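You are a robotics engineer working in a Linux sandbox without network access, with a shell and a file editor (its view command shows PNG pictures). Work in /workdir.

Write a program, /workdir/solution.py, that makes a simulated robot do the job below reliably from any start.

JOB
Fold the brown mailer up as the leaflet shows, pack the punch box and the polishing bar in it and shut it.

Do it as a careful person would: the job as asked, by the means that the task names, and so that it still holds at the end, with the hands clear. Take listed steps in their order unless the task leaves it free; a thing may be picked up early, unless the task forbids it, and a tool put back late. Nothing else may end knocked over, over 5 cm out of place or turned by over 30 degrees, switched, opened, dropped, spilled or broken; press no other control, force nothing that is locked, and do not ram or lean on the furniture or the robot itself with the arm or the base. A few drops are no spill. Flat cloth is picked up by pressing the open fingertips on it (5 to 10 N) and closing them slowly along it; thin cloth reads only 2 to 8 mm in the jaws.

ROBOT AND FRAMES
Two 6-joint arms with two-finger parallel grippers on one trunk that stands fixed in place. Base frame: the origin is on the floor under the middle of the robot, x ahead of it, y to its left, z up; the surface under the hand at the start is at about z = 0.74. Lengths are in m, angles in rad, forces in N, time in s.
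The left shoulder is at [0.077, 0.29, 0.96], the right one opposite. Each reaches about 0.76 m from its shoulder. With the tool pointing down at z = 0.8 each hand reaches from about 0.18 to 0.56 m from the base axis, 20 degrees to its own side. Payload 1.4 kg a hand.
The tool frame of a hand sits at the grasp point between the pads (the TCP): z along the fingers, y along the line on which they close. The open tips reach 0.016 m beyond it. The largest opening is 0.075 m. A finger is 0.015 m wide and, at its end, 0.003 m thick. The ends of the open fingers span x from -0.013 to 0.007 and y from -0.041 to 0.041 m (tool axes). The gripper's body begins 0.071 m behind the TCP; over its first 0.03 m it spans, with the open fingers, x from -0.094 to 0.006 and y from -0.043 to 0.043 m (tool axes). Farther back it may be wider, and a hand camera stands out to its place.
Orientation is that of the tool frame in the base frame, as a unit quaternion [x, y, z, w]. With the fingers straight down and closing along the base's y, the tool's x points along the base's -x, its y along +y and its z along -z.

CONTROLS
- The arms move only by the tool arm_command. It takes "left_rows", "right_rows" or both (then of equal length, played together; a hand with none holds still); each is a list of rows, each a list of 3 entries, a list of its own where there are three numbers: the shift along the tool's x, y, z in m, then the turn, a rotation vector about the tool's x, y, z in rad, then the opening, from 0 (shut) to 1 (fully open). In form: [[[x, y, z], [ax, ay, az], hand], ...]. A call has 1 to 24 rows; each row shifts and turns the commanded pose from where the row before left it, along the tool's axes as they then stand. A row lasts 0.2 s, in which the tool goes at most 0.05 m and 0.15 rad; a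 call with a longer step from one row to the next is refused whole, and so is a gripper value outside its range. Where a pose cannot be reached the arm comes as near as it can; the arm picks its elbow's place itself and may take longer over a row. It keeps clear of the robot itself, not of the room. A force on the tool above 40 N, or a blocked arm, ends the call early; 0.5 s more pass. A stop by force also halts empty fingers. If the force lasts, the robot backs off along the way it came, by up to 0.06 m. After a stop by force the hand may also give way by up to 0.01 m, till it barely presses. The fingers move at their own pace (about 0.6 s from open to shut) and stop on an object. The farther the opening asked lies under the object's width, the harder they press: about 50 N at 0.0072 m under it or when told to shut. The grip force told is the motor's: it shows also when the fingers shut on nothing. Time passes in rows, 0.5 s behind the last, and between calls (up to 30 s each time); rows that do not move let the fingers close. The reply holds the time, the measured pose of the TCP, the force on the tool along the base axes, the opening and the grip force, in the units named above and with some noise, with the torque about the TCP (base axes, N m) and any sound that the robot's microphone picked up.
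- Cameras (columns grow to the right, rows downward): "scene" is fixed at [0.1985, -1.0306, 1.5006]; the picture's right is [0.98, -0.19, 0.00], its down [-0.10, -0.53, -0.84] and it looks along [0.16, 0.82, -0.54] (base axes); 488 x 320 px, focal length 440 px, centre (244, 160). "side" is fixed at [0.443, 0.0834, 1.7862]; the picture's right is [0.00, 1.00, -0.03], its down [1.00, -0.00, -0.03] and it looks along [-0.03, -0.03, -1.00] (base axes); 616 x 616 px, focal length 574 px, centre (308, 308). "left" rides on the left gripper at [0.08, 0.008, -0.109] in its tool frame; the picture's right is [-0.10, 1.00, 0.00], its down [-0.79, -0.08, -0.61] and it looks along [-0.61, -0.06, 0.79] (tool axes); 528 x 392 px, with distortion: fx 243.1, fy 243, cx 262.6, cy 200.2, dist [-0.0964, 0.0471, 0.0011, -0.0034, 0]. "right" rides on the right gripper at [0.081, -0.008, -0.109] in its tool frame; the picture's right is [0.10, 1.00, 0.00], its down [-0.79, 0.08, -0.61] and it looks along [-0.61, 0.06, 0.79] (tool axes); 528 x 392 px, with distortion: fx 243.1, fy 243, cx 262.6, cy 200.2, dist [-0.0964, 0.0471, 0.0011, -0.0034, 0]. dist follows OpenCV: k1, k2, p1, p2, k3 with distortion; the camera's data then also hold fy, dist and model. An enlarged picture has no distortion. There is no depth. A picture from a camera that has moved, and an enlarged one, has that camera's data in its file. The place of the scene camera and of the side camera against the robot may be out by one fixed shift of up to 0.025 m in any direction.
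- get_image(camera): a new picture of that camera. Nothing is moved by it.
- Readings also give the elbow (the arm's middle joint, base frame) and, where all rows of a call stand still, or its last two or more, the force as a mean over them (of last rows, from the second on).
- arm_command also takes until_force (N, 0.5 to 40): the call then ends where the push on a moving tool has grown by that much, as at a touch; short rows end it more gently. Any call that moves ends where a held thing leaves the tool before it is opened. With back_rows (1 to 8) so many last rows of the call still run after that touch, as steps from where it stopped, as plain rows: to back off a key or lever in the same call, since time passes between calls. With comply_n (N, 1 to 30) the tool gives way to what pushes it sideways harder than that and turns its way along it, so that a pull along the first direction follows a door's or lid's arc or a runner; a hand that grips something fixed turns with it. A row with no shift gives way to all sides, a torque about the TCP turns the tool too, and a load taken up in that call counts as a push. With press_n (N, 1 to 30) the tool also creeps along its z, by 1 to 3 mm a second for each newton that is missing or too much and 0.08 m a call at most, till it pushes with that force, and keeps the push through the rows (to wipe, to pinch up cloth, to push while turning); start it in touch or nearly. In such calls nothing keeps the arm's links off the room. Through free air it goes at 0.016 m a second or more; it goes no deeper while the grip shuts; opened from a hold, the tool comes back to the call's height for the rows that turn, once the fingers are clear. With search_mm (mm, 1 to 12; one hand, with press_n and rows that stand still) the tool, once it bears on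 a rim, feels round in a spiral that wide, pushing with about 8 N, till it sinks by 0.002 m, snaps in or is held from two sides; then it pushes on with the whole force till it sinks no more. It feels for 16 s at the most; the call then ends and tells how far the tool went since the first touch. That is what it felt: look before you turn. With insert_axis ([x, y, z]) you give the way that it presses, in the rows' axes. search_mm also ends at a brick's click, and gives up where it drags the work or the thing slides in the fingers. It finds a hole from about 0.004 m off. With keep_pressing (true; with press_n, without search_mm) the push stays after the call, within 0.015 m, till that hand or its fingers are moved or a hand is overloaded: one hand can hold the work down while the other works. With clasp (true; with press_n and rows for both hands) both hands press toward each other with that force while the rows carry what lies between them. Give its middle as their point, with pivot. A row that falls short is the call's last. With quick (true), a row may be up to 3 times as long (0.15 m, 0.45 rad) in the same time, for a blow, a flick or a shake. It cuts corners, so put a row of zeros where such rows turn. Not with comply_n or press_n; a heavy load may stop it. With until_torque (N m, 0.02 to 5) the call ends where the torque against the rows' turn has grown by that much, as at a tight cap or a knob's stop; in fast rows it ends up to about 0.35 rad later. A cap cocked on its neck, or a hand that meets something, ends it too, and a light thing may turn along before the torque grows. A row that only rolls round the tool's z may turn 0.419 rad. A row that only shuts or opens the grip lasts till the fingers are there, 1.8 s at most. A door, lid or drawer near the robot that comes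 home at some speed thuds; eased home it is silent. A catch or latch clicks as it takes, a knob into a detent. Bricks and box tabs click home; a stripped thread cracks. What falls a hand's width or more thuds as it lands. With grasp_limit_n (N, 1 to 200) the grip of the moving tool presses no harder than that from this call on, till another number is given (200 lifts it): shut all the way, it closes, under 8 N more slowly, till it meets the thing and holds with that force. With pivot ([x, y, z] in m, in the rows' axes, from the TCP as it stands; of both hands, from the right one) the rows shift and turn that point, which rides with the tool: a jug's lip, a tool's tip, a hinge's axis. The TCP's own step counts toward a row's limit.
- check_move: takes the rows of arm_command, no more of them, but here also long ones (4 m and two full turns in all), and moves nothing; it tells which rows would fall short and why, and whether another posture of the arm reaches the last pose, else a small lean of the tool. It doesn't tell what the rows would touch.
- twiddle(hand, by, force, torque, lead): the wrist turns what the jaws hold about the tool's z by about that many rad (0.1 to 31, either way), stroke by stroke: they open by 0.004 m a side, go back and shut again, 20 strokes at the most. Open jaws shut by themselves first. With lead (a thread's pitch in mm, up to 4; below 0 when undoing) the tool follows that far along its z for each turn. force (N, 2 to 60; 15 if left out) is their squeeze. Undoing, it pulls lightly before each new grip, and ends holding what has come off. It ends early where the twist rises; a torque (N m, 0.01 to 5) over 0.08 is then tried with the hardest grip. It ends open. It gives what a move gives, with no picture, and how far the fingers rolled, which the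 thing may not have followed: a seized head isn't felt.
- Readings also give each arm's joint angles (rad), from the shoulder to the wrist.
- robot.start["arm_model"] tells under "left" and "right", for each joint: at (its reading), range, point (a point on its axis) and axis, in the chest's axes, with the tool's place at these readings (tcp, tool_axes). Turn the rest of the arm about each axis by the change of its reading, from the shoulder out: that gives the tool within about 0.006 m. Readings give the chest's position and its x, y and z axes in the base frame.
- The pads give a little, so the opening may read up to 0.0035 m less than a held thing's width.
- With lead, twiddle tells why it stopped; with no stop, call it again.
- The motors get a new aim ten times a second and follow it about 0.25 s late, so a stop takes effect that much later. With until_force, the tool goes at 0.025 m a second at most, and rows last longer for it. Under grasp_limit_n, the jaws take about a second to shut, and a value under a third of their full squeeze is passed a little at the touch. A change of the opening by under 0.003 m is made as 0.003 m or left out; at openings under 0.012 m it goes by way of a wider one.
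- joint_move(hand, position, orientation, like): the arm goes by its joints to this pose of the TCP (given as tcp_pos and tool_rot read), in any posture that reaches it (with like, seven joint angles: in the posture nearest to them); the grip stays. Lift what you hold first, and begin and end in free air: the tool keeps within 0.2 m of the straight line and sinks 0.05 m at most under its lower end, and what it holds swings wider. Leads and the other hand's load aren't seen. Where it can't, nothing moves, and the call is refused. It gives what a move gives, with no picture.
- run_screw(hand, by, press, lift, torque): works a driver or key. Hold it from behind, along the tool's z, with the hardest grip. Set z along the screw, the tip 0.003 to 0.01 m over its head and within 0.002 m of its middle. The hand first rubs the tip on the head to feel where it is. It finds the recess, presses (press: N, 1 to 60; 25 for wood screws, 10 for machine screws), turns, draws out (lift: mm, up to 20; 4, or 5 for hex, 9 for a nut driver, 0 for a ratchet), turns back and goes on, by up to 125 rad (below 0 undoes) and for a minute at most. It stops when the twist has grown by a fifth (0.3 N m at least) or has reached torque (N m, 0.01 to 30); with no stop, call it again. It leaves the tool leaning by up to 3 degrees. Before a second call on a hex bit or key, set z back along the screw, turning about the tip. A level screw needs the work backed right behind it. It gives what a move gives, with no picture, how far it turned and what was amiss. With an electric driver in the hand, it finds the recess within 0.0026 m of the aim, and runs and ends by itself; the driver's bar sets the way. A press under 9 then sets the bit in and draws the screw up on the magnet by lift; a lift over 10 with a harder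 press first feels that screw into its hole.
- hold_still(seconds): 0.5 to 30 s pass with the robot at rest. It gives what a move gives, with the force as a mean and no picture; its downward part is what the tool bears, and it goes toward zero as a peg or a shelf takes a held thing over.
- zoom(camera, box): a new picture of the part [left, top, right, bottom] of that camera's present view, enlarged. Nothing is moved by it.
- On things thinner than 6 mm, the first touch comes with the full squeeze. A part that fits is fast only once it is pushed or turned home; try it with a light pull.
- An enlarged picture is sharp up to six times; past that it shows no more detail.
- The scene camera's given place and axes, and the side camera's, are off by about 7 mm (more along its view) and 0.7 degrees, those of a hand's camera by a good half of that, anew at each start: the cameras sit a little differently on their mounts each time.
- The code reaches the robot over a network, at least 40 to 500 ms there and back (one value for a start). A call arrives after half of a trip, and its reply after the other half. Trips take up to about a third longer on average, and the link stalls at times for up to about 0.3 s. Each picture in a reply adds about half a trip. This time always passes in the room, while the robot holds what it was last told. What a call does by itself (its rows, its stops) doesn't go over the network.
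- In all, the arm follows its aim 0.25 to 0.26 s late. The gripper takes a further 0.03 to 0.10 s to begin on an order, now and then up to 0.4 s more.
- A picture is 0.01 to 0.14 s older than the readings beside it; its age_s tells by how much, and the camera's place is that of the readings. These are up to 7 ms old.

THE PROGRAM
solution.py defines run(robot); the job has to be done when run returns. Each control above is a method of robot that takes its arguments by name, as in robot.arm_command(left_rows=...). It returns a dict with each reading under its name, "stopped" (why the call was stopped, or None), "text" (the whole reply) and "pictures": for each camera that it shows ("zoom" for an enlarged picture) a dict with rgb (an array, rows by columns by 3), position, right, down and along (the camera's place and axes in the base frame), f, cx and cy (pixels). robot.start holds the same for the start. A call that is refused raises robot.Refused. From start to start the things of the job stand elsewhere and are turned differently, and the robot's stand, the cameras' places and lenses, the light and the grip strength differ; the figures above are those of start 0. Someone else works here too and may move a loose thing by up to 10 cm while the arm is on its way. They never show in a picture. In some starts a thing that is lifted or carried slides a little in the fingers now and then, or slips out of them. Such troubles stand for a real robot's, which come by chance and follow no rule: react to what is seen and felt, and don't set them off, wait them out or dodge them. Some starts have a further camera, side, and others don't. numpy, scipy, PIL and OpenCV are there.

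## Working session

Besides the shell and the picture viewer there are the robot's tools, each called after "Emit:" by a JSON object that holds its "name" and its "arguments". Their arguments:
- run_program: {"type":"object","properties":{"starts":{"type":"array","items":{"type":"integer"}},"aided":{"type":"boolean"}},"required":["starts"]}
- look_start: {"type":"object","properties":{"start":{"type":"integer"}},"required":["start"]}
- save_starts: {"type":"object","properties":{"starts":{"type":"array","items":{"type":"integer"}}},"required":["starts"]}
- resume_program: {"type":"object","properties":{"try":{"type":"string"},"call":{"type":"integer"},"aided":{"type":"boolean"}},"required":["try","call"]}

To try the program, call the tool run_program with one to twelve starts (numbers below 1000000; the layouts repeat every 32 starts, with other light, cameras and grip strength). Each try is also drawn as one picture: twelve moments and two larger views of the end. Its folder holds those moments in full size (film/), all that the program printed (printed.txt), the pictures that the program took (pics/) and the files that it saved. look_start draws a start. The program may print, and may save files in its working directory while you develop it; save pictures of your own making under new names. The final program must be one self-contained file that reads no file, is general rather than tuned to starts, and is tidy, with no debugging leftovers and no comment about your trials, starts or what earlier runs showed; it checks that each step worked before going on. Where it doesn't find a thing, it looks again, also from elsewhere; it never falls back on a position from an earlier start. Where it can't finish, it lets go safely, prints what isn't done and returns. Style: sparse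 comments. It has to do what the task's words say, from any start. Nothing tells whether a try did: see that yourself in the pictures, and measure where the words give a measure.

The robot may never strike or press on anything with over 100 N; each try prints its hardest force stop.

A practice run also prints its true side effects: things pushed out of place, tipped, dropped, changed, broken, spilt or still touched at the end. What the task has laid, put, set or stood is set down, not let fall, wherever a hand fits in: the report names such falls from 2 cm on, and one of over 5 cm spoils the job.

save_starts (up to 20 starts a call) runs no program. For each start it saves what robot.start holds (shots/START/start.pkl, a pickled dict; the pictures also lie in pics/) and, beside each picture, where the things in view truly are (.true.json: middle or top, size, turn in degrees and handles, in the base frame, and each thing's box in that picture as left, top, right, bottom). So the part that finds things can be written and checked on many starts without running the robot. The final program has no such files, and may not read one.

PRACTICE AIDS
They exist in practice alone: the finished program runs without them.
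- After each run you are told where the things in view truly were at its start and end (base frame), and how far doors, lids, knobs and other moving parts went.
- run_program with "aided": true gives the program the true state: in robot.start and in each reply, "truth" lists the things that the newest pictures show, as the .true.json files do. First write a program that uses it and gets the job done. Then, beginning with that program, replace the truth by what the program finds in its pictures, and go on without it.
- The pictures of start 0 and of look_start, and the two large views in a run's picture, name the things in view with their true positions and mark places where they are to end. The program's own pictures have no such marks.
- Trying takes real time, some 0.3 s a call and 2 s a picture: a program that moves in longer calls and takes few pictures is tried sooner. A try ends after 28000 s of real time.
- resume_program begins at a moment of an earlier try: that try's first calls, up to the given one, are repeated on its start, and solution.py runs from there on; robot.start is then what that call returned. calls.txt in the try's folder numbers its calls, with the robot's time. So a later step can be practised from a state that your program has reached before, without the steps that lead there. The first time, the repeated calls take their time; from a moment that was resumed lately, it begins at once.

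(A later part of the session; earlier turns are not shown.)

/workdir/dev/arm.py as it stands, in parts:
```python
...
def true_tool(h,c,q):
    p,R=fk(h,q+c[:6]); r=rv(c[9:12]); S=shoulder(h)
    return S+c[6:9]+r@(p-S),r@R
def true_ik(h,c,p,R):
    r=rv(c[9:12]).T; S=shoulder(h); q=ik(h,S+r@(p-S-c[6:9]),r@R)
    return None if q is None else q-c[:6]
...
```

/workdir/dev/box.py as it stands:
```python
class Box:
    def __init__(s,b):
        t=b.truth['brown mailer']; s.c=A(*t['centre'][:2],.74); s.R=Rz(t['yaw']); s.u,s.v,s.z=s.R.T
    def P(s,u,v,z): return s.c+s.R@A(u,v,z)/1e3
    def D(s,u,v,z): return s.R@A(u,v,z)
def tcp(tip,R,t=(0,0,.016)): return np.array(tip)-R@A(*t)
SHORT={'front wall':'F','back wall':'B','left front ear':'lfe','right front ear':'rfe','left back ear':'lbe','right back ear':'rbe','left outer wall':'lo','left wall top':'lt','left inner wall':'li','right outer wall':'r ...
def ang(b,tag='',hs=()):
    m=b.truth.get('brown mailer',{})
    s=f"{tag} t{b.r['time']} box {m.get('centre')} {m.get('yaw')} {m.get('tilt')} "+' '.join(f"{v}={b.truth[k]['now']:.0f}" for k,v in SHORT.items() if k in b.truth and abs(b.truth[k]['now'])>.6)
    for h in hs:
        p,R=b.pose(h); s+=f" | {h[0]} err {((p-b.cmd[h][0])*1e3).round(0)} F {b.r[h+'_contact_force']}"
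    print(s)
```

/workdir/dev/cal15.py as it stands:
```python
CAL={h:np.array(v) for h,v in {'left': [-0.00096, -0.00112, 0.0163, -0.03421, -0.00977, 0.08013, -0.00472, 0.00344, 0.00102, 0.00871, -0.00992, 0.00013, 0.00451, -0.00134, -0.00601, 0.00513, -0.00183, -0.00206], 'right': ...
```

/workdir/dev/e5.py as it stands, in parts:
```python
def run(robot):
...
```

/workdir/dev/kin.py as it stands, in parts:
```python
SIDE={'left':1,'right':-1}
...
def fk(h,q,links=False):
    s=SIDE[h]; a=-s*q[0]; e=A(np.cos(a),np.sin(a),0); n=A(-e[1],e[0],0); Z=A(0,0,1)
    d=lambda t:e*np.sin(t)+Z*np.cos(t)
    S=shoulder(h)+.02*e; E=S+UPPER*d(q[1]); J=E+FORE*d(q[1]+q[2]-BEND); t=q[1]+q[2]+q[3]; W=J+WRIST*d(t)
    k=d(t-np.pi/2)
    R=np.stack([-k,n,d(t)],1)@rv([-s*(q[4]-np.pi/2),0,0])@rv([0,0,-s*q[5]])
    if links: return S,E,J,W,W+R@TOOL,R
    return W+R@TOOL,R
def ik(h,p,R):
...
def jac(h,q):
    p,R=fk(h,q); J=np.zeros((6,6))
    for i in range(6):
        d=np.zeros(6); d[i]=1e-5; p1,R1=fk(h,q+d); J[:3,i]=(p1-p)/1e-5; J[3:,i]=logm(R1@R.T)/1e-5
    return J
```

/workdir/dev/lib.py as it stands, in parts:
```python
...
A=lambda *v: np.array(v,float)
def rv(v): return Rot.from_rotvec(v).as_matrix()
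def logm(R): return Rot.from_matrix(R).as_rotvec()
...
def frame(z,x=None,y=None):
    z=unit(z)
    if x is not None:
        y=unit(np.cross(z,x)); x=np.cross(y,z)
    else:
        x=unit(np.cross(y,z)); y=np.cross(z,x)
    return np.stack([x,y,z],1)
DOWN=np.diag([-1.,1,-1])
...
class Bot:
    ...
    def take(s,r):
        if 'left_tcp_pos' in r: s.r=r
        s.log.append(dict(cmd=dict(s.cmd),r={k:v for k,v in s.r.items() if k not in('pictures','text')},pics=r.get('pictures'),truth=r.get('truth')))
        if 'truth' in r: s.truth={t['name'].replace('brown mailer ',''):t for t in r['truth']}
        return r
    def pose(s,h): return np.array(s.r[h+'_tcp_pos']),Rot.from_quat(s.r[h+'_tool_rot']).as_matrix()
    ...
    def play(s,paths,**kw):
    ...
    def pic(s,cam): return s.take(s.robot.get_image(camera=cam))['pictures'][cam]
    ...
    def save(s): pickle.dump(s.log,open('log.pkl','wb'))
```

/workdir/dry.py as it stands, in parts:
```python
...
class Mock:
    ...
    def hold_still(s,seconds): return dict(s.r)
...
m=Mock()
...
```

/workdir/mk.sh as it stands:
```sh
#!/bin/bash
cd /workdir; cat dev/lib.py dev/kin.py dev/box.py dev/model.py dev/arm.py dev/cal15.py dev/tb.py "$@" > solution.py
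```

Emit:
{"name": "run_program", "arguments": {"starts": [15], "aided": true}}

```text
start 15: the program ran to its end; ended at 93 s after 26 calls; force stops 0; side effects: mailer is still touched; mailer back is still touched; picture: runs/012_start15/film.png
truly, at the start (base frame, m): brown mailer middle [0.432, 0.01, 0.741], turned -82.0 degrees; punch box middle [0.43, 0.319, 0.748], turned -140.0 degrees; brown mailer inside top [0.436, 0.011, 0.743], turned -82.0 degrees; polishing bar middle [0.533, -0.288, 0.748], turned -51.0 degrees; brown mailer left front ear middle [0.343, 0.093, 0.741], turned to -0.0 degrees (shut 90.0, open 0.0); brown mailer left outer wall middle [0.416, 0.117, 0.741], turned to -0.0 degrees (shut 90.0, open 0.0); brown mailer left wall top middle [0.411, 0.149, 0.741], turned to -0.0 degrees (shut 90.0, open 0.0); brown mailer left inner wall middle [0.407, 0.181, 0.741], turned to -0.0 degrees (shut 90.0, open 0.0); brown mailer front wall middle [0.356, -0.001, 0.741], turned to 0.0 degrees (shut 90.0, open 0.0); brown mailer left back ear middle [0.493, 0.116, 0.741], turned to 0.0 degrees (shut 90.0, open 0.0); brown mailer right front ear middle [0.372, -0.096, 0.741], turned to -0.0 degrees (shut 90.0, open 0.0); brown mailer back wall middle [0.509, 0.021, 0.741], turned to -0.0 degrees (shut 90.0, open 0.0); brown mailer right outer wall middle [0.448, -0.097, 0.741], turned to -0.0 degrees (shut 90.0, open 0.0); brown mailer left lid wing middle [0.57, 0.12, 0.741], turned to 0.0 degrees (shut 90.0, open 0.0); brown mailer right wall top middle [0.453, -0.129, 0.741], turned to -0.0 degrees (shut 90.0, open 0.0); brown mailer right back ear middle [0.521, -0.073, 0.741], turned to 0.0 degrees (shut 90.0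, open 0.0)
truly, at the end (base frame, m): brown mailer middle [0.437, 0.002, 0.741], turned -81.0 degrees; punch box middle [0.43, 0.319, 0.748], turned -140.0 degrees; brown mailer inside top [0.44, 0.002, 0.743], turned -81.0 degrees; polishing bar middle [0.533, -0.288, 0.748], turned -51.0 degrees; brown mailer left back ear middle [0.496, 0.108, 0.742], turned to 0.0 degrees (shut 90.0, open 0.0); brown mailer left outer wall middle [0.42, 0.108, 0.742], turned to 0.0 degrees (shut 90.0, open 0.0); brown mailer front wall middle [0.361, -0.01, 0.742], turned to 0.0 degrees (shut 90.0, open 0.0); brown mailer back wall middle [0.513, 0.014, 0.741], turned to 0.0 degrees (shut 90.0, open 0.0); brown mailer right front ear middle [0.377, -0.104, 0.742], turned to -0.0 degrees (shut 90.0, open 0.0); brown mailer left wall top middle [0.415, 0.141, 0.742], turned to -0.0 degrees (shut 90.0, open 0.0); brown mailer right outer wall middle [0.453, -0.105, 0.742], turned to -0.0 degrees (shut 90.0, open 0.0); brown mailer left lid wing middle [0.573, 0.112, 0.741], turned to 0.0 degrees (shut 90.0, open 0.0); brown mailer left inner wall middle [0.41, 0.173, 0.742], turned to -0.0 degrees (shut 90.0, open 0.0); brown mailer lid middle [0.587, 0.025, 0.742], turned to -0.0 degrees (shut 90.0, open 0.0); brown mailer right wall top middle [0.458, -0.137, 0.742], turned to -0.0 degrees (shut 90.0, open 0.0); brown mailer left front ear middle [0.347, 0.085, 0.742], turned to 0.0 degrees (shut 90.0, open 0.0)
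truly, parts that move: brown mailer left front ear turns from 90 (shut) to 0 (open) degrees: -0 at the start, -0 to -0 on the way, 0 at the end; brown mailer left outer wall turns from 90 (shut) to 0 (open) degrees: -0 at the start, -0 to -0 on the way, 0 at the end; brown mailer left wall top turns from 90 (shut) to 0 (open) degrees: -0 at the start, -0 to -0 on the way, -0 at the end; brown mailer left inner wall turns from 90 (shut) to 0 (open) degrees: -0 at the start, -0 to -0 on the way, -0 at the end; brown mailer front wall turns from 90 (shut) to 0 (open) degrees: 0 at the start, 0 to 0 on the way, 0 at the end; brown mailer left back ear turns from 90 (shut) to 0 (open) degrees: 0 at the start, 0 to 0 on the way, 0 at the end; brown mailer right front ear turns from 90 (shut) to 0 (open) degrees: -0 at the start, -0 to -0 on the way, -0 at the end; brown mailer back wall turns from 90 (shut) to 0 (open) degrees: -0 at the start, -0 to -0 on the way, 0 at the end
hold t6 box[6 2 2.] y-82 t0 |l [-44.9 45.4  3.6] F[ 2.4 0.4 -5.1]
above t11 box[7 2 1.] y-82 t0 |r [ 51.1 -112.9  12.6] F[-0.5 0.3 -2.1]
edge t14 box[7 2 1.] y-82 t0 |r [ 51.8 -110.9  2 ] F[-0.7 2.6 -5.7]
up t15 box[7 3 1.] y-81 t0 |r [ 46.8 -96.4 18.6] F[0.9 0.4 1.9]
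40 t16 box[7 3 1.] y-81 t0 |r [ 46 -83.6 27.1] F[ 0.6 0.3 -0.8]
60 t18 box[7 3 1.] y-81 t0 |r [ 46.2 -74.4 37.2] F[ 0.6 0.2 -0.4]
 back t20 box[7 3 1.] y-81 t0 |r [ 47.8 -87  15.7] F[-0  0.4 -2.2]
90 t23 box[7 3 1.] y-81 t0 |r [ 48.4 -52  46.2] F[ 0.1 0.1 -0.8]
 back t25 box[7 3 1.] y-81 t0 |r [ 49.7 -85.8 19.5] F[-0  0.3 -0.6]
110 t29 box[7 3 1.] y-81 t0 |r [ 50.2 -37.3 44.4] F[ 0.1 -0.2 -0.3]
 back t32 box[7 3 1.] y-81 t0 |r [ 50.6 -82.9 24.3] F[-0  0.3 0.1]
130 t36 box[8 3 1.] y-81 t0 |r [ 49.8 -23.2 38.4] F[-0.1 -0.1 -0.3]
 back t38 box[8 3 1.] y-81 t0 |r [ 51.2 -78.6 28.2] F[0 0.2 1 ]
150 t43 box[8 3 1.] y-81 t0 |r [ 50.5 -14.6 29 ] F[-0.2 0.2 -0.8]
 back t46 box[8 3 1.] y-81 t0 |r [ 50.4 -72.4 33 ] F[-0  0.2 1.1]
170 t51 box[8 3 1.] y-81 t0 |r [49.5 -7.6 15.6] F[-0.3 0.4 -0.7]
 back t54 box[8 3 1.] y-81 t0 |r [ 51.3 -66.4 37.4] F[-0.1 0.2 0.7]
185 t59 box[8 3 1.] y-81 t0 |r [50 -4.9 5.3] F[-0.3 0.3 -0.9]
 back t62 box[8 3 1.] y-81 t0 |r [ 50.5 -63.4 37.7] F[ 0.2 -0.1 1.6]
5s t68 box[8 3 1.] y-81 t0 
30s t93 box[9 4 1.] y-81 t0
```

```bash
cd /workdir && cat > t2.py <<'E'
for f in('lib','kin'): exec(open(f'dev/{f}.py').read())
for run,n in(('009_start15',20),('007_start8',40)):
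  try: L=pickle.load(open(f'runs/{run}/log.pkl','rb'))
  except Exception as e: print(e); continue
  for h in SIDE:
    last=None;k=0
    for e in L:
        if not e['cmd'] or e['pics']: continue
        qc=ik(h,*e['cmd'][h]); q=ik(h,np.array(e['r'][h+'_tcp_pos']),Rot.from_quat(e['r'][h+'_tool_rot']).as_matrix())
        if qc is None or q is None: continue
        if last is not None and np.abs(qc-last).max()>.05 and k<n and run[:3]=='009':
            k+=1; print(h[0],''.join('+' if x>.01 else '-' if x<-.01 else '0' for x in qc-last),((qc-q)*1e3).round(0),q.round(1))
        last=qc
E
python3 t2.py
```

```text
l -+--0- [ -2.  -0.   5. -11.  -3.  -6.] [0.4 0.9 1.3 0.9 1.6 0.5]
l -+-+-+ [-2.  4.  2. -3. -4.  6.] [0.4 1.  1.  1.1 1.4 0.7]
l +--++- [  2.  -4. -13.  16.   9.  -4.] [0.6 1.  0.9 1.3 1.8 0.6]
l ++---+ [ 3.  7. -5. -4. -7.  1.] [0.6 1.2 0.7 1.1 1.5 1.1]
l --+--+ [ -3. -11.  13. -10.  -8.  -0.] [0.4 1.  1.1 0.7 1.1 1.7]
l --++-- [-4. -6.  1.  3. -6. -5.] [0.2 0.9 1.4 0.7 1.1 1.3]
l ++-++- [ 1.  7. -2.  7.  5. -3.] [0.6 0.9 1.3 1.  1.2 0. ]
l --+-+- [  1. -11.  10.  -5.   3.  -1.] [ 0.5  0.8  1.4  0.9  1.6 -0.2]
l +-+-+- [ 5. -6. -1.  2.  3. -3.] [ 0.6  0.7  1.6  0.9  1.7 -0.8]
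l ++--+- [ 4.  1. -1.  1.  1. -1.] [ 0.8  0.8  1.4  0.8  2.  -0.9]
l ++-0+- [ 0.  5.  1.  5.  2. -3.] [ 1.1  0.8  1.4  0.8  2.3 -1.1]
l -+---- [-2. 10. -5. -2. -4. -5.] [ 0.8  0.9  1.2  0.7  1.9 -1.8]
l --++-+ [-4. -7.  3.  4. -4.  1.] [ 0.4  0.6  1.4  0.8  1.4 -1.6]
l +-+--+ [ 3. -7.  8. -3. -6.  8.] [ 0.4  0.5  1.8  0.7  1.4 -1.5]
l -+--++ [-3.  4. -2. -8.  5.  3.] [ 0.3  0.6  1.7  0.6  1.5 -1.3]
l ++--0- [ -0.  10. -15.   9.   0.  -7.] [ 0.5  0.6  1.6  0.5  1.5 -1.3]
l +-+-+- [ 2. -6.  5. -9.  7. -7.] [ 0.6  0.5  2.   0.2  2.1 -1.7]
l ++-+-+ [ 3. -6. 20. -6. -4.  4.] [ 0.9  1.1  0.7  1.4  2.1 -0.4]
l --++-- [-2.  0. -4.  6. -7. -2.] [ 0.1  1.1  1.   1.4  1.  -0.5]
l +-+-+- [ 1. -8.  0. -4.  3. -2.] [ 0.3  1.   1.1  1.2  1.1 -0.6]
r ++--++ [-5. 12. -5. -6.  4. -8.] [ 0.7  0.7  1.4  1.   1.9 -0.5]
r ++-+++ [-2.  0. 11. -5.  0. -1.] [ 0.8  1.   0.9  1.1  1.9 -0.1]
r -+---- [ -1.   9. -11.   6.  -4.  -4.] [ 0.7  1.1  0.8  1.   1.4 -0.1]
r --+++- [ -8.  -1. -13.   9.   2. -12.] [ 0.5  1.   1.1  1.3  1.5 -0.3]
r +0---- [  1.   7. -12.   4.  -5.  -8.] [ 0.5  1.   0.8  1.2  1.5 -1.2]
r +-+++- [ 5. -7. -0.  3.  6. -5.] [ 0.8  0.9  1.1  1.4  2.  -1.2]
r +-+--- [  1. -13.  15. -12.  -5.  -7.] [ 0.9  0.9  1.3  0.7  1.8 -1.8]
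r --+--+ [ -4. -14.  17. -13. -10.  -1.] [ 0.8  0.7  1.7  0.4  1.6 -1.7]
r --+-+- [ -8. -18.  11.   2.  -3.  -3.] [ 0.6  0.2  2.5 -0.1  1.7 -1.8]
r ++--++ [-3.  3. -1. -5. -1. -0.] [ 0.9  0.3  2.4 -0.1  1.8 -1.1]
r -+-+-+ [-4.  7. -3.  4. -3.  0.] [0.5 0.6 1.6 0.5 1.2 0.3]
r -+-+0- [ -3.  10. -12.   9.  -3.  -3.] [ 0.3  0.7  1.5  0.7  1.2 -0.3]
r -+-+-+ [-3.  2.  3. -0. -2.  4.] [0.3 0.9 1.2 1.3 1.1 0.2]
r +-++++ [-0. -1. -1.  5.  4. -3.] [0.6 0.7 1.3 1.3 1.6 0.4]
r ++--++ [ 2.  2.  8. -8.  9.  1.] [0.6 1.  1.1 1.1 1.7 1.2]
r ++-+-+ [-0.  5.  2.  3. -5.  0.] [0.7 1.1 0.9 1.3 1.5 1.5]
r -+-+-+ [ -2.  16. -21.  17.  -2.   2.] [0.4 1.2 0.7 1.3 0.9 1.6]
r +-+-+- [  2. -11.   4.  -1.   0.  -8.] [0.5 1.1 1.1 1.1 0.9 0.7]
r --+-++ [-4. -8.  6. -8.  1.  4.] [0.4 0.8 1.6 0.7 1.2 1.5]
r ++--++ [ 3.  6. -5.  3.  4.  6.] [0.6 0.9 1.3 0.7 1.6 1.9]
[Errno 2] No such file or directory: 'runs/007_start8/log.pkl'
```

```bash
cd /workdir && cat > dev/tb.py <<'E'
TIP=A(0,0,.016); KP=A(80,80,80,10,10,10); FRIC=A(.3,.55,.55,.06,.05,.05); Z3=np.zeros(3)
class W:
    def __init__(s,p=None,R=None,g=None,F=None): s.p,s.R,s.g,s.F=p,R,g,F
class TBot(Bot):
    def __init__(s,robot):
        s.nom={}; s.slack={}; super().__init__(robot)
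    def sync(s,h):
        s.cmd[h]=s.pose(h); s.nom[h]=(*s.tip(h),Z3); s.slack[h]=np.zeros(6)
    def q_of(s,h,tip,R):
        q=true_ik(h,CAL[h],tip-R@TIP,R)
        if q is None: raise RuntimeError(f'no ik {h} {(tip-s.B.c)@s.B.R}')
        return q
    def at(s,h,q):
        p,R=true_tool(h,CAL[h],q); return p+R@TIP,R
    def tip(s,h): return s.at(h,ik(h,*s.pose(h)))
    def Jt(s,h,q):
        J=jac(h,q); return J[:3]+np.cross(J[3:].T,fk(h,q)[1]@TIP).T
    def rows(s,h,pts):
        out=[]; q0=s.q_of(h,*s.nom[h][:2])
        for p,R,g,F in pts:
            q=s.q_of(h,p,R); s.slack[h]=np.clip(s.slack[h]+(q-q0)/.004,-1,1); q0=q
            out.append((*fk(h,q+(s.Jt(h,q).T@F+.8*FRIC*s.slack[h])/KP),g)); s.nom[h]=(p,R,F)
        return out
    def tpath(s,h,wps,v=.03,w=.09,f=2):
        p,R,F=s.nom[h]; g=s.grip[h]; out=[]
        for wp in wps:
            if not isinstance(wp,W): wp=W(wp)
            p1=p if wp.p is None else wp.p; R1=R if wp.R is None else wp.R; F1=F if wp.F is None else np.array(wp.F,float); g=g if wp.g is None else wp.g
            d=logm(R.T@R1); n=int(np.ceil(max(1,np.linalg.norm(p1-p)/v,np.linalg.norm(d)/w,np.linalg.norm(F1-F)/f)-1e-6))
            out+=[(p+(p1-p)*k/n,R@rv(d*k/n),g,F+(F1-F)*k/n) for k in range(1,n+1)]; p,R,F=p1,R1,F1
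        return s.rows(h,out)
    def t(s,h,*wps,v=.03,w=.09,f=2,**kw): return s.play({h:s.tpath(h,wps,v,w,f)},**kw)
    def t2(s,l,r,v=.03,w=.09,f=2): return s.play({'left':s.tpath('left',l,v,w,f),'right':s.tpath('right',r,v,w,f)})
    def jp(s,h,tip,R,g=None):
        q0=s.q_of(h,*s.nom[h][:2]); q1=s.q_of(h,tip,R); n=1; g=s.grip[h] if g is None else g
        while True:
            P=[s.at(h,q0+(q1-q0)*k/n) for k in range(n+1)]
            if all(np.linalg.norm(a[0]-c[0])<.036 and np.linalg.norm(logm(a[1].T@c[1]))<.115 for a,c in zip(P,P[1:])): return s.rows(h,[(*x,g,Z3) for x in P[1:]])
            n+=1
    def tj(s,h,tip,R,g=None): return s.play({h:s.jp(h,tip,R,g)})
    def force(s,h):
        q=ik(h,*s.pose(h)); tau=KP*(ik(h,*s.cmd[h])-q)
        return np.linalg.lstsq(s.Jt(h,q).T/FRIC[:,None],tau/FRIC,rcond=None)[0]
    def show(s,tag,*hs):
        B=s.B; m=s.truth.get('brown mailer',{'centre':B.c,'yaw':0,'tilt':0}); c=(A(*m['centre'])-B.c)@B.R*1e3
        x=f"{tag} box{c[:2].round(0)}{m['yaw']:.0f}"+(f" tilt{m['tilt']}" if m['tilt'] else '')+' '+' '.join(f"{v}={s.truth[k]['now']:.0f}" for k,v in SHORT.items() if k in s.truth and abs(s.truth[k]['now'])>1.6)
        for h in hs: x+=f" |{h[0]} {((s.tip(h)[0]-B.c)@B.R*1e3).round(0)} e{((s.tip(h)[0]-s.nom[h][0])@B.R*1e3).round(0)} F{(s.force(h)@B.R).round(1)}"
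        import re; print(re.sub(' +',' ',x.replace('. ',' ').replace('.]',']')).replace('[ ','['))
E
cat > dev/e5.py <<'E'
def run(robot):
    b=TBot(robot); b.cams=robot.start['pictures']; B=b.B=Box(b); L,Rr='left','right'
    b.tj(L,A(.3,.4,1.0),DOWN,0); b.pic('side')
    RL=frame(B.D(.6,0,-.8),x=B.D(0,-1,0))
    b.tj(L,B.P(-50,40,50),RL,0); b.t(L,B.P(-50,40,8),v=.015); b.show('over',L); b.t(L,W(B.P(-50,40,3),F=A(0,0,-12)),v=.005); b.show('hold',L)
    R=frame(B.D(0,0,-1),x=B.D(1,0,0)); U=50
    b.tj(Rr,B.P(U,-116,40),R,0); b.t(Rr,B.P(U,-116,8),v=.01); b.show('above',Rr)
    b.t(Rr,W(B.P(U,-116,0),F=A(0,0,-2)),v=.005); b.show('land',Rr)
    b.t(Rr,W(B.P(U,-108,0),F=B.D(0,4,-1)),v=.005); b.show('edge',Rr)
    def arc(a,r): a=np.radians(a); return B.P(U,-47.5-r*np.cos(a)-4*np.sin(a),r*np.sin(a)-4*np.cos(a)+2)
    b.t(Rr,W(B.P(U,-108,3),F=B.D(0,4,1)),v=.002); b.show('up',Rr)
    b.t(Rr,W(B.P(U,-105,18),F=B.D(0,3,1)),v=.005); b.show('up',Rr)
    b.t(Rr,W(arc(40,42),F=Z3),v=.005); b.show('40',Rr)
    a0=40
    for a in(60,90,110,130,150,170,185):
        b.t(Rr,*[arc(x,42) for x in np.arange(a0,a+1,5)],v=.005); b.show(f'{a}',Rr)
        a0=a*.5//5*5-20
        b.t(Rr,*[arc(x,42) for x in np.arange(a,a0-1,-10)],v=.01); b.show(f'  back',Rr)
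    b.take(robot.hold_still(seconds=20)); b.show('20s',L)
    b.save()
E
./mk.sh dev/e5.py; python3 dry.py 2>&1 | tail -20
```

```text
dry ok 26 calls 70 s
```

Emit:
{"name": "run_program", "arguments": {"starts": [15], "aided": true}}

```text
start 15: the program ran to its end; ended at 89 s after 28 calls; force stops 0; side effects: mailer is still touched; picture: runs/013_start15/film.png
truly, at the start (base frame, m): brown mailer middle [0.432, 0.01, 0.741], turned -82.0 degrees; punch box middle [0.43, 0.319, 0.748], turned -140.0 degrees; brown mailer inside top [0.436, 0.011, 0.743], turned -82.0 degrees; polishing bar middle [0.533, -0.288, 0.748], turned -51.0 degrees; brown mailer left front ear middle [0.343, 0.093, 0.741], turned to -0.0 degrees (shut 90.0, open 0.0); brown mailer left outer wall middle [0.416, 0.117, 0.741], turned to -0.0 degrees (shut 90.0, open 0.0); brown mailer left wall top middle [0.411, 0.149, 0.741], turned to -0.0 degrees (shut 90.0, open 0.0); brown mailer left inner wall middle [0.407, 0.181, 0.741], turned to -0.0 degrees (shut 90.0, open 0.0); brown mailer front wall middle [0.356, -0.001, 0.741], turned to 0.0 degrees (shut 90.0, open 0.0); brown mailer left back ear middle [0.493, 0.116, 0.741], turned to 0.0 degrees (shut 90.0, open 0.0); brown mailer right front ear middle [0.372, -0.096, 0.741], turned to -0.0 degrees (shut 90.0, open 0.0); brown mailer back wall middle [0.509, 0.021, 0.741], turned to -0.0 degrees (shut 90.0, open 0.0); brown mailer right outer wall middle [0.448, -0.097, 0.741], turned to -0.0 degrees (shut 90.0, open 0.0); brown mailer left lid wing middle [0.57, 0.12, 0.741], turned to 0.0 degrees (shut 90.0, open 0.0); brown mailer right wall top middle [0.453, -0.129, 0.741], turned to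 -0.0 degrees (shut 90.0, open 0.0); brown mailer right back ear middle [0.521, -0.073, 0.741], turned to 0.0 degrees (shut 90.0, open 0.0)
truly, at the end (base frame, m): brown mailer middle [0.436, 0.009, 0.742], turned -79.0 degrees; punch box middle [0.43, 0.319, 0.748], turned -140.0 degrees; brown mailer inside top [0.44, 0.009, 0.743], turned -79.0 degrees; polishing bar middle [0.533, -0.288, 0.748], turned -51.0 degrees; brown mailer left back ear middle [0.492, 0.116, 0.742], turned to 0.1 degrees (shut 90.0, open 0.0); brown mailer left outer wall middle [0.416, 0.115, 0.742], turned to 0.1 degrees (shut 90.0, open 0.0); brown mailer front wall middle [0.36, -0.006, 0.742], turned to 0.8 degrees (shut 90.0, open 0.0); brown mailer back wall middle [0.512, 0.023, 0.742], turned to 0.2 degrees (shut 90.0, open 0.0); brown mailer right front ear middle [0.379, -0.099, 0.742], turned to 0.0 degrees (shut 90.0, open 0.0); brown mailer left wall top middle [0.41, 0.147, 0.742], turned to -0.0 degrees (shut 90.0, open 0.0); brown mailer right outer wall middle [0.456, -0.098, 0.742], turned to 0.1 degrees (shut 90.0, open 0.0); brown mailer left lid wing middle [0.569, 0.124, 0.742], turned to 0.0 degrees (shut 90.0, open 0.0); brown mailer left inner wall middle [0.404, 0.178, 0.742], turned to -0.0 degrees (shut 90.0, open 0.0); brown mailer left front ear middle [0.344, 0.088, 0.742], turned to 0.0 degrees (shut 90.0, open 0.0); brown mailer lid middle [0.586, 0.037, 0.742], turned to -0.1 degrees (shut 90.0, open 0.0); brown mailer right wall top middle [0.462, -0.13, 0.742], turned to -0.0 degrees (shut 90.0, open 0.0)
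truly, parts that move: brown mailer left front ear turns from 90 (shut) to 0 (open) degrees: -0 at the start, -0 to -0 on the way, 0 at the end; brown mailer left outer wall turns from 90 (shut) to 0 (open) degrees: -0 at the start, -0 to 0.1 on the way, 0.1 at the end; brown mailer left wall top turns from 90 (shut) to 0 (open) degrees: -0 at the start, -0 to -0 on the way, -0 at the end; brown mailer left inner wall turns from 90 (shut) to 0 (open) degrees: -0 at the start, -0 to -0 on the way, -0 at the end; brown mailer front wall turns from 90 (shut) to 0 (open) degrees: 0 at the start, 0 to 2.2 on the way, 0.8 at the end; brown mailer left back ear turns from 90 (shut) to 0 (open) degrees: 0 at the start, 0 to 0.1 on the way, 0.1 at the end; brown mailer right front ear turns from 90 (shut) to 0 (open) degrees: -0 at the start, -0 to -0 on the way, 0 at the end; brown mailer back wall turns from 90 (shut) to 0 (open) degrees: -0 at the start, -0 to 0.3 on the way, 0.2 at the end
over box[0 0]-82 |l [-49 40 9] e[1 -0 1] F[0.7 -0.2 -0.8]
hold box[0 0]-82 |l [-52 37 1] e[-2 -3 -2] F[1.1 0.3 -12 ]
above box[0 0]-82 |r [49 -116 8] e[-1 -0 0] F[0.1 0.3 -1.6]
land box[0 0]-82 |r [49 -118 0] e[-1 -2 0] F[0.2 0.3 -3.5]
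edge box[0 2]-81 |r [51 -105 1] e[1 3 1] F[-0.3 3.6 -2.2]
up box[1 3]-80 F=2 |r [53 -102 5] e[3 6 2] F[-1 3.1 1.5]
up box[2 4]-79 |r [43 -83 24] e[-7 22 6] F[-0 0.2 1.1]
40 box[2 4]-79 |r [49 -82 27] e[-1 0 1] F[0.1 -0.1 -1.1]
60 box[2 4]-79 |r [50 -71 37] e[0 0 1] F[0 -0.2 -1.1]
 back box[2 4]-79 |r [50 -90 6] e[0 -0 1] F[0 -0.1 -1.4]
90 box[2 4]-79 |r [50 -50 45] e[-0 1 1] F[0.3 -0.3 -0.7]
 back box[2 4]-79 |r [50 -89 17] e[0 -3 -2] F[-0.1 -0.1 0.4]
110 box[2 4]-79 |r [50 -36 44] e[-0 1 1] F[0 0.1 -0.9]
 back box[2 4]-79 |r [51 -84 24] e[1 -2 -2] F[-0.5 0.1 1 ]
130 box[2 4]-79 |r [51 -23 39] e[1 1 2] F[0.3 -0.3 -0.7]
 back box[2 4]-79 |r [50 -78 30] e[0 -1 -1] F[-0.5 0.1 0.9]
150 box[2 4]-79 |r [50 -11 28] e[0 2 1] F[0 0.1 -0.7]
 back box[2 4]-79 |r [50 -73 35] e[-0 -1 -1] F[-0.4 0.2 0.7]
170 box[2 4]-79 |r [50 -5 16] e[-0 2 2] F[-0.2 0.6 -1.6]
 back box[2 4]-79 |r [50 -66 40] e[-0 -0 -0] F[-0.5 0.3 0.3]
185 box[2 4]-79 |r [50 -4 4] e[-0 2 1] F[0.1 0.2 -1.1]
 back box[2 4]-79 |r [50 -63 40] e[-0 -1 -1] F[-0.5 0.5 0.5]
20s box[2 4]-79 |l [-51 38 2] e[-1 -2 -1] F[1 0.1 -12.5]
```

```bash
cd /workdir && cat > dev/e5.py <<'E'
def run(robot):
    b=TBot(robot); b.cams=robot.start['pictures']; B=b.B=Box(b); L,Rr='left','right'
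    b.tj(L,A(.3,.4,1.0),DOWN,0); b.pic('side')
    RL=frame(B.D(.7,0,-.7),x=B.D(0,-1,0))
    b.tj(L,B.P(-5,40,50),RL,0); b.t(L,B.P(-5,40,8),v=.015); b.t(L,W(B.P(-5,40,3),F=A(0,0,-15)),v=.005,f=4); b.show('hold',L)
    U=30; up=lambda:b.truth['front wall']['now']
    for lean,g,N in((15,0,3),(30,0,3),(10,.5,3),(20,0,6),(15,.5,6)):
        R=frame(B.D(0,np.sin(np.radians(lean)),-np.cos(np.radians(lean))),x=B.D(1,0,0)); y=R[:,1]*np.sign(R[:,1]@B.v)
        off=y*(g*.0375 if g else -.0025); off[2]=y[2]*(g*.0375+.0025); P=lambda v,z:B.P(U,v,z)+off
        b.tj(Rr,P(-113,40),R,g); b.t(Rr,P(-113,8),v=.01)
        b.t(Rr,W(P(-113,0),F=A(0,0,-1.5)),v=.005); b.show(f'land {lean} {g} {N}',Rr)
        b.t(Rr,W(P(-106,0),F=B.D(0,N,-.5)),v=.005); b.show('edge',Rr)
        for z in(2,4,8):
            b.t(Rr,W(P(-106,z),F=B.D(0,N,z/4)),v=.002); b.show('up',Rr)
        if up()>5: break
        b.t(Rr,W(P(-113,20),F=Z3))
    def arc(a,r): a=np.radians(a); return B.P(U,-47.5-r*np.cos(a)-4*np.sin(a),r*np.sin(a)-4*np.cos(a)+2)
    b.t(Rr,W(P(-103,20),F=B.D(0,N*.7,2)),v=.005); b.show('up',Rr)
    if g: b.t(Rr,W(P(-100,20),F=Z3),P(-130,10),W(B.P(U,-130,10),g=0),B.P(U,-100,4))
    b.t(Rr,W(arc(40,42),F=Z3),v=.005); b.show('40',Rr)
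    a0=40
    for a in(60,90,110,130,150,170,185):
        if up()<5: break
        R1=frame(B.D(0,.2*(a<100),-1),x=B.D(1,0,0))
        b.t(Rr,*[W(arc(x,42),R1) for x in np.arange(a0,a+1,5)],v=.005); b.show(f'{a}',Rr)
        a0=a*.5//5*5-20
        b.t(Rr,*[arc(x,42) for x in np.arange(a,a0-1,-10)],v=.01); b.show(f'  back',Rr)
    b.take(robot.hold_still(seconds=10)); b.show('10s',L)
    b.save()
E
./mk.sh dev/e5.py; python3 dry.py 2>&1 | tail -20
```

```text
dry ok 47 calls 64 s
```

Emit:
{"name": "run_program", "arguments": {"starts": [15], "aided": true}}

```text
start 15: the program ran to its end; ended at 51 s after 32 calls; force stops 0; side effects: mailer is still touched; picture: runs/014_start15/film.png
truly, at the start (base frame, m): brown mailer middle [0.432, 0.01, 0.741], turned -82.0 degrees; punch box middle [0.43, 0.319, 0.748], turned -140.0 degrees; brown mailer inside top [0.436, 0.011, 0.743], turned -82.0 degrees; polishing bar middle [0.533, -0.288, 0.748], turned -51.0 degrees; brown mailer left front ear middle [0.343, 0.093, 0.741], turned to -0.0 degrees (shut 90.0, open 0.0); brown mailer left outer wall middle [0.416, 0.117, 0.741], turned to -0.0 degrees (shut 90.0, open 0.0); brown mailer left wall top middle [0.411, 0.149, 0.741], turned to -0.0 degrees (shut 90.0, open 0.0); brown mailer left inner wall middle [0.407, 0.181, 0.741], turned to -0.0 degrees (shut 90.0, open 0.0); brown mailer front wall middle [0.356, -0.001, 0.741], turned to 0.0 degrees (shut 90.0, open 0.0); brown mailer left back ear middle [0.493, 0.116, 0.741], turned to 0.0 degrees (shut 90.0, open 0.0); brown mailer right front ear middle [0.372, -0.096, 0.741], turned to -0.0 degrees (shut 90.0, open 0.0); brown mailer back wall middle [0.509, 0.021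, 0.741], turned to -0.0 degrees (shut 90.0, open 0.0); brown mailer right outer wall middle [0.448, -0.097, 0.741], turned to -0.0 degrees (shut 90.0, open 0.0); brown mailer left lid wing middle [0.57, 0.12, 0.741], turned to 0.0 degrees (shut 90.0, open 0.0); brown mailer right wall top middle [0.453, -0.129, 0.741], turned to -0.0 degrees (shut 90.0, open 0.0); brown mailer right back ear middle [0.521, -0.073, 0.741], turned to 0.0 degrees (shut 90.0, open 0.0)
truly, at the end (base frame, m): brown mailer middle [0.432, 0.01, 0.741], turned -81.0 degrees; punch box middle [0.43, 0.319, 0.748], turned -140.0 degrees; brown mailer inside top [0.436, 0.01, 0.743], turned -81.0 degrees; polishing bar middle [0.533, -0.288, 0.748], turned -51.0 degrees; brown mailer back wall middle [0.509, 0.021, 0.742], turned to 0.3 degrees (shut 90.0, open 0.0); brown mailer front wall middle [0.357, -0.001, 0.742], turned to -0.0 degrees (shut 90.0, open 0.0); brown mailer right front ear middle [0.372, -0.096, 0.742], turned to 0.0 degrees (shut 90.0, open 0.0); brown mailer left back ear middle [0.493, 0.115, 0.742], turned to 0.0 degrees (shut 90.0, open 0.0); brown mailer left outer wall middle [0.416, 0.117, 0.742], turned to 0.1 degrees (shut 90.0, open 0.0); brown mailer lid middle [0.583, 0.032, 0.742], turned to -0.0 degrees (shut 90.0, open 0.0); brown mailer right back ear middle [0.521, -0.073, 0.742], turned to 0.0 degrees (shut 90.0, open 0.0); brown mailer right outer wall middle [0.448, -0.097, 0.742], turned to 0.0 degrees (shut 90.0, open 0.0); brown mailer left front ear middle [0.344, 0.093, 0.742], turned to -0.0 degrees (shut 90.0, open 0.0); brown mailer left wall top middle [0.412, 0.149, 0.742], turned to -0.0 degrees (shut 90.0, open 0.0); brown mailer left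 lid wing middle [0.57, 0.12, 0.742], turned to 0.0 degrees (shut 90.0, open 0.0); brown mailer right wall top middle [0.453, -0.129, 0.742], turned to -0.0 degrees (shut 90.0, open 0.0)
truly, parts that move: brown mailer left front ear turns from 90 (shut) to 0 (open) degrees: -0 at the start, -0 to -0 on the way, -0 at the end; brown mailer left outer wall turns from 90 (shut) to 0 (open) degrees: -0 at the start, -0 to 0.1 on the way, 0.1 at the end; brown mailer left wall top turns from 90 (shut) to 0 (open) degrees: -0 at the start, -0 to -0 on the way, -0 at the end; brown mailer left inner wall turns from 90 (shut) to 0 (open) degrees: -0 at the start, -0 to -0 on the way, -0 at the end; brown mailer front wall turns from 90 (shut) to 0 (open) degrees: 0 at the start, 0 to 5.2 on the way, -0 at the end; brown mailer left back ear turns from 90 (shut) to 0 (open) degrees: 0 at the start, 0 to 0 on the way, 0 at the end; brown mailer right front ear turns from 90 (shut) to 0 (open) degrees: -0 at the start, -0 to -0 on the way, 0 at the end; brown mailer back wall turns from 90 (shut) to 0 (open) degrees: -0 at the start, -0 to 0.8 on the way, 0.3 at the end
hold box[0 0]-82 |l [-6 38 1] e[-1 -2 -2] F[1.1 0.5 -14.3]
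land 15 0 3 box[0 0]-82 |r [32 -118 1] e[2 -2 -0] F[-0 0.6 -2.3]
edge box[0 0]-82 |r [23 -92 8] e[-7 16 8] F[0.2 1.4 -2.4]
up box[0 0]-82 |r [24 -89 10] e[-6 19 7] F[-0.1 0.2 0.5]
up box[0 0]-82 |r [22 -86 14] e[-8 22 10] F[-0 -0.1 0.9]
up box[0 0]-82 |r [21 -84 21] e[-9 24 12] F[-0.1 0.1 0.5]
land 30 0 3 box[0 0]-82 |r [30 -118 1] e[0 -3 -0] F[-0.1 2 -3.1]
edge box[0 0]-82 |r [23 -94 10] e[-7 14 8] F[0.2 1.2 -1.1]
up box[0 0]-82 |r [23 -92 13] e[-7 16 9] F[0.2 -0.2 0.4]
up box[0 0]-82 |r [22 -91 16] e[-8 17 11] F[0.1 -0.1 0.5]
up box[0 0]-82 |r [21 -87 24] e[-9 21 14] F[-0.2 -0.1 1 ]
land 10 0.5 3 box[0 0]-82 |r [31 -97 4] e[1 -3 0] F[0 0.8 -3.6]
edge box[0 0]-82 |r [30 -86 5] e[0 2 1] F[-0 2.8 -2 ]
up box[0 0]-82 |r [30 -85 7] e[0 2 1] F[-0.2 2.6 0.2]
up box[0 0]-81 F=2 |r [30 -85 8] e[0 2 0] F[-0.4 2.6 1.6]
up box[0 0]-81 tilt1 F=5 |r [30 -85 13] e[-0 3 1] F[-0.5 2.9 2 ]
up box[0 0]-81 |r [24 -70 33] e[-6 15 9] F[0.2 0.6 0.9]
40 box[0 0]-81 |r [31 -81 25] e[1 1 -1] F[-0.4 -0.4 1.2]
10s box[0 0]-81 |l [-5 37 1] e[-0 -3 -2] F[0.5 0.2 -14.5]
```

```bash
cd /workdir
cat > dev/e5.py <<'E'
def run(robot):
    b=TBot(robot); b.cams=robot.start['pictures']; B=b.B=Box(b); L,Rr='left','right'
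    b.tj(L,A(.3,.4,1.0),DOWN,0); b.pic('side')
    RL=frame(B.D(.7,-.1,-.7),x=B.D(0,-1,0))
    b.tj(L,B.P(5,-20,50),RL,0); b.t(L,B.P(5,-20,8),v=.015); b.t(L,W(B.P(5,-20,3),F=B.D(0,-2,-20)),v=.005,f=4); b.show('hold',L)
    U=30; up=lambda:b.truth['front wall']['now']
    for lean,g,N in((30,.4,6),(20,.4,9)):
        R=frame(B.D(-.1,np.sin(np.radians(lean)),-np.cos(np.radians(lean))),x=B.D(1,0,0)); y=R[:,1]*np.sign(R[:,1]@B.v)
        off=y*(g*.0375 if g else -.0025); off[2]=y[2]*(g*.0375+.0025); P=lambda v,z:B.P(U,v,z)+off
        b.tj(Rr,P(-113,40),R,g); b.t(Rr,P(-113,8),v=.01)
        b.t(Rr,P(-113,-1),v=.005); b.show(f'land {lean} {g} {N}',Rr)
        b.t(Rr,P(-100,-1),v=.004); b.show('edge',Rr)
        b.t(Rr,W(P(-106,0),F=B.D(0,N,-1)),v=.005); b.show('edge',Rr)
        for z in(2,4,8,12,18,25):
            b.t(Rr,W(P(-106+z*z/118,z),F=B.D(0,N,min(z/4,1.5))),v=.002); b.show('up',Rr)
            if up()>30 or z>6 and up()<2: break
        if up()>15: break
        b.t(Rr,W(P(-113,20),F=Z3))
    def arc(a,r): a=np.radians(a); return B.P(U,-47.5-r*np.cos(a)-4*np.sin(a),r*np.sin(a)-4*np.cos(a)+2)
    b.t(Rr,W(P(-85,25),F=Z3),v=.004); b.show('up',Rr)
    b.t(Rr,P(-125,12),W(B.P(U,-130,10),g=0)); b.show('free',Rr)
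    b.t(L,W(B.P(5,-20,20),F=Z3),B.P(-5,30,20),B.P(-5,30,8),W(B.P(-5,30,3),F=A(0,0,-15)),v=.01,f=4)
    b.t(Rr,B.P(U,-100,4),v=.01)
    b.t(Rr,W(arc(40,42),F=Z3),v=.005); b.show('40',Rr)
    a0=40
    for a in(60,90,110,130,150,170,185):
        if up()<5: break
        R1=frame(B.D(-.2,.2*(a<100),-1),x=B.D(1,0,0))
        b.t(Rr,*[W(arc(x,42),R1) for x in np.arange(a0,a+1,5)],v=.005); b.show(f'{a}',Rr)
        a0=a*.5//5*5-20
        b.t(Rr,*[arc(x,42) for x in np.arange(a,a0-1,-10)],v=.01); b.show(f'  back',Rr)
    b.take(robot.hold_still(seconds=10)); b.show('10s',L)
    b.save()
E
./mk.sh dev/e5.py; python3 dry.py 2>&1 | tail -20
```

```text
dry ok 27 calls 48 s
```

Emit:
{"name": "run_program", "arguments": {"starts": [15], "aided": true}}

```text
start 15: the program ran to its end; ended at 57 s after 30 calls; force stops 0; side effects: mailer is still touched; picture: runs/015_start15/film.png
truly, at the start (base frame, m): brown mailer middle [0.432, 0.01, 0.741], turned -82.0 degrees; punch box middle [0.43, 0.319, 0.748], turned -140.0 degrees; brown mailer inside top [0.436, 0.011, 0.743], turned -82.0 degrees; polishing bar middle [0.533, -0.288, 0.748], turned -51.0 degrees; brown mailer left front ear middle [0.343, 0.093, 0.741], turned to -0.0 degrees (shut 90.0, open 0.0); brown mailer left outer wall middle [0.416, 0.117, 0.741], turned to -0.0 degrees (shut 90.0, open 0.0); brown mailer left wall top middle [0.411, 0.149, 0.741], turned to -0.0 degrees (shut 90.0, open 0.0); brown mailer left inner wall middle [0.407, 0.181, 0.741], turned to -0.0 degrees (shut 90.0, open 0.0); brown mailer front wall middle [0.356, -0.001, 0.741], turned to 0.0 degrees (shut 90.0, open 0.0); brown mailer left back ear middle [0.493, 0.116, 0.741], turned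 to 0.0 degrees (shut 90.0, open 0.0); brown mailer right front ear middle [0.372, -0.096, 0.741], turned to -0.0 degrees (shut 90.0, open 0.0); brown mailer back wall middle [0.509, 0.021, 0.741], turned to -0.0 degrees (shut 90.0, open 0.0); brown mailer right outer wall middle [0.448, -0.097, 0.741], turned to -0.0 degrees (shut 90.0, open 0.0); brown mailer left lid wing middle [0.57, 0.12, 0.741], turned to 0.0 degrees (shut 90.0, open 0.0); brown mailer right wall top middle [0.453, -0.129, 0.741], turned to -0.0 degrees (shut 90.0, open 0.0); brown mailer right back ear middle [0.521, -0.073, 0.741], turned to 0.0 degrees (shut 90.0, open 0.0)
truly, at the end (base frame, m): brown mailer middle [0.429, 0.012, 0.741], turned -81.0 degrees; punch box middle [0.43, 0.319, 0.748], turned -140.0 degrees; brown mailer inside top [0.433, 0.013, 0.743], turned -81.0 degrees; polishing bar middle [0.533, -0.288, 0.748], turned -51.0 degrees; brown mailer back wall middle [0.506, 0.024, 0.742], turned to 0.1 degrees (shut 90.0, open 0.0); brown mailer front wall middle [0.354, 0.0, 0.742], turned to 1.0 degrees (shut 90.0, open 0.0); brown mailer right front ear middle [0.369, -0.094, 0.742], turned to 0.0 degrees (shut 90.0, open 0.0); brown mailer left back ear middle [0.489, 0.118, 0.742], turned to 0.0 degrees (shut 90.0, open 0.0); brown mailer left outer wall middle [0.413, 0.119, 0.742], turned to 0.0 degrees (shut 90.0, open 0.0); brown mailer right back ear middle [0.519, -0.071, 0.742], turned to 0.0 degrees (shut 90.0, open 0.0); brown mailer lid middle [0.58, 0.035, 0.742], turned to -0.1 degrees (shut 90.0, open 0.0); brown mailer right outer wall middle [0.446, -0.095, 0.742], turned to 0.1 degrees (shut 90.0, open 0.0); brown mailer left wall top middle [0.408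, 0.151, 0.742], turned to 0.0 degrees (shut 90.0, open 0.0); brown mailer left front ear middle [0.34, 0.095, 0.742], turned to 0.0 degrees (shut 90.0, open 0.0); brown mailer left lid wing middle [0.566, 0.122, 0.742], turned to 0.0 degrees (shut 90.0, open 0.0); brown mailer right wall top middle [0.451, -0.127, 0.742], turned to -0.0 degrees (shut 90.0, open 0.0)
truly, parts that move: brown mailer left front ear turns from 90 (shut) to 0 (open) degrees: -0 at the start, -0 to -0 on the way, 0 at the end; brown mailer left outer wall turns from 90 (shut) to 0 (open) degrees: -0 at the start, -0 to -0 on the way, 0 at the end; brown mailer left wall top turns from 90 (shut) to 0 (open) degrees: -0 at the start, -0 to -0 on the way, 0 at the end; brown mailer left inner wall turns from 90 (shut) to 0 (open) degrees: -0 at the start, -0 to -0 on the way, -0 at the end; brown mailer front wall turns from 90 (shut) to 0 (open) degrees: 0 at the start, 0 to 6.2 on the way, 1 at the end; brown mailer left back ear turns from 90 (shut) to 0 (open) degrees: 0 at the start, 0 to 0 on the way, 0 at the end; brown mailer right front ear turns from 90 (shut) to 0 (open) degrees: -0 at the start, -0 to -0 on the way, 0 at the end; brown mailer back wall turns from 90 (shut) to 0 (open) degrees: -0 at the start, -0 to 0.2 on the way, 0.1 at the end
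hold box[0 0]-82 |l [2 -26 -1] e[-3 -6 -4] F[0.3 -1.7 -18.7]
land 30 0.4 6 box[0 0]-82 |r [30 -101 10] e[-0 -1 2] F[-0.1 1.5 -1.4]
edge box[0 0]-82 |r [30 -94 9] e[-0 -7 2] F[-0.4 5.8 -7.1]
edge box[0 0]-82 |r [29 -91 12] e[-1 2 3] F[-0.1 5.1 -0.2]
up box[0 0]-82 |r [29 -90 12] e[-1 3 1] F[0 4.4 1.9]
up box[0 0]-82 F=2 |r [30 -90 14] e[-0 3 1] F[-0.1 4.5 2 ]
up box[0 0]-81 |r [19 -63 41] e[-11 30 25] F[0.2 0.4 1.7]
land 20 0.4 9 box[0 0]-81 |r [30 -100 7] e[0 -1 2] F[-0.2 1.6 -3.3]
edge box[0 0]-81 |r [31 -98 6] e[1 -12 1] F[0.1 4.3 -6.3]
edge box[0 0]-81 |r [31 -88 9] e[1 4 3] F[-0.2 7.9 -0.4]
up box[0 0]-81 |r [31 -88 10] e[1 4 2] F[-0.2 7.4 1.8]
up box[0 0]-81 F=2 |r [31 -88 12] e[1 4 2] F[-0.1 7.2 2.5]
up box[0 0]-81 F=6 |r [31 -87 16] e[1 4 2] F[-0.3 7.6 2.7]
up box[0 0]-81 |r [19 -44 42] e[-11 47 24] F[0.3 -0.7 4.7]
up box[0 0]-81 |r [30 -70 33] e[-0 1 2] F[-0.2 0.7 -2.1]
free box[0 0]-81 |r [30 -130 11] e[0 0 1] F[-0.4 0.3 0.6]
40 box[-2 -3]-81 |r [31 -82 26] e[1 0 -0] F[-0.3 -0.2 0.6]
10s box[-2 -3]-81 |l [-7 29 1] e[-2 -1 -2] F[0.5 0.3 -14.4]
```

```bash
cd /workdir && cat > dev/e5.py <<'E'
def run(robot):
    b=TBot(robot); b.cams=robot.start['pictures']; B=b.B=Box(b); L,Rr='left','right'
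    b.tj(L,A(.3,.4,1.0),DOWN,0); b.pic('side')
    RL=frame(B.D(.7,-.1,-.7),x=B.D(0,-1,0))
    b.tj(L,B.P(5,-20,50),RL,0); b.t(L,B.P(5,-20,8),v=.015); b.t(L,W(B.P(5,-20,3),F=B.D(0,-2,-20)),v=.005,f=4); b.show('hold',L)
    U=30; up=lambda:b.truth['front wall']['now']
    for lean,g,N in((5,.4,4),(5,.4,6),(15,.4,5),(0,.4,9)):
        R=frame(B.D(0,np.sin(np.radians(lean)),-np.cos(np.radians(lean))),x=B.D(1,0,0)); y=R[:,1]*np.sign(R[:,1]@B.v)
        off=y*(g*.0375 if g else -.0025); off[2]=y[2]*(g*.0375+.003); P=lambda v,z:B.P(U,v,z)+off
        b.tj(Rr,P(-111,40),R,g); b.t(Rr,P(-111,8),v=.01)
        b.t(Rr,P(-111,-2),v=.005); b.show(f'land {lean} {g} {N}',Rr)
        b.t(Rr,P(-95,-1),v=.004); b.show('edge',Rr)
        b.t(Rr,W(P(-106,-1),F=B.D(0,N,-3)),v=.005); b.show('edge',Rr)
        b.t(Rr,W(P(-105,8),F=B.D(0,N,0)),P(-102,20),v=.013,f=5); b.show('up',Rr)
        if up()>15: break
        b.t(Rr,W(P(-113,20),F=Z3))
    def arc(a,r): a=np.radians(a); return B.P(U,-47.5-r*np.cos(a)-4*np.sin(a),r*np.sin(a)-4*np.cos(a)+2)
    b.t(Rr,W(P(-85,25),F=Z3),v=.004); b.show('up',Rr)
    b.t(Rr,P(-125,12),W(B.P(U,-130,10),g=0)); b.show('free',Rr)
    b.t(L,W(B.P(5,-20,20),F=Z3),B.P(-5,30,20),B.P(-5,30,8),W(B.P(-5,30,3),F=A(0,0,-15)),v=.01,f=4)
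    b.t(Rr,B.P(U,-100,4),v=.01)
    b.t(Rr,W(arc(40,42),F=Z3),v=.005); b.show('40',Rr)
    a0=40
    for a in(60,90,110,130,150,170,185):
        if up()<5: break
        R1=frame(B.D(-.2,.2*(a<100),-1),x=B.D(1,0,0))
        b.t(Rr,*[W(arc(x,42),R1) for x in np.arange(a0,a+1,5)],v=.005); b.show(f'{a}',Rr)
        a0=a*.5//5*5-20
        b.t(Rr,*[arc(x,42) for x in np.arange(a,a0-1,-10)],v=.01); b.show(f'  back',Rr)
    b.take(robot.hold_still(seconds=10)); b.show('10s',L)
    b.save()
E
./mk.sh dev/e5.py; python3 dry.py 2>&1 | tail -20
```

```text
!! call 35 line 282 hands 10 mm
dry ok 37 calls 61 s
```

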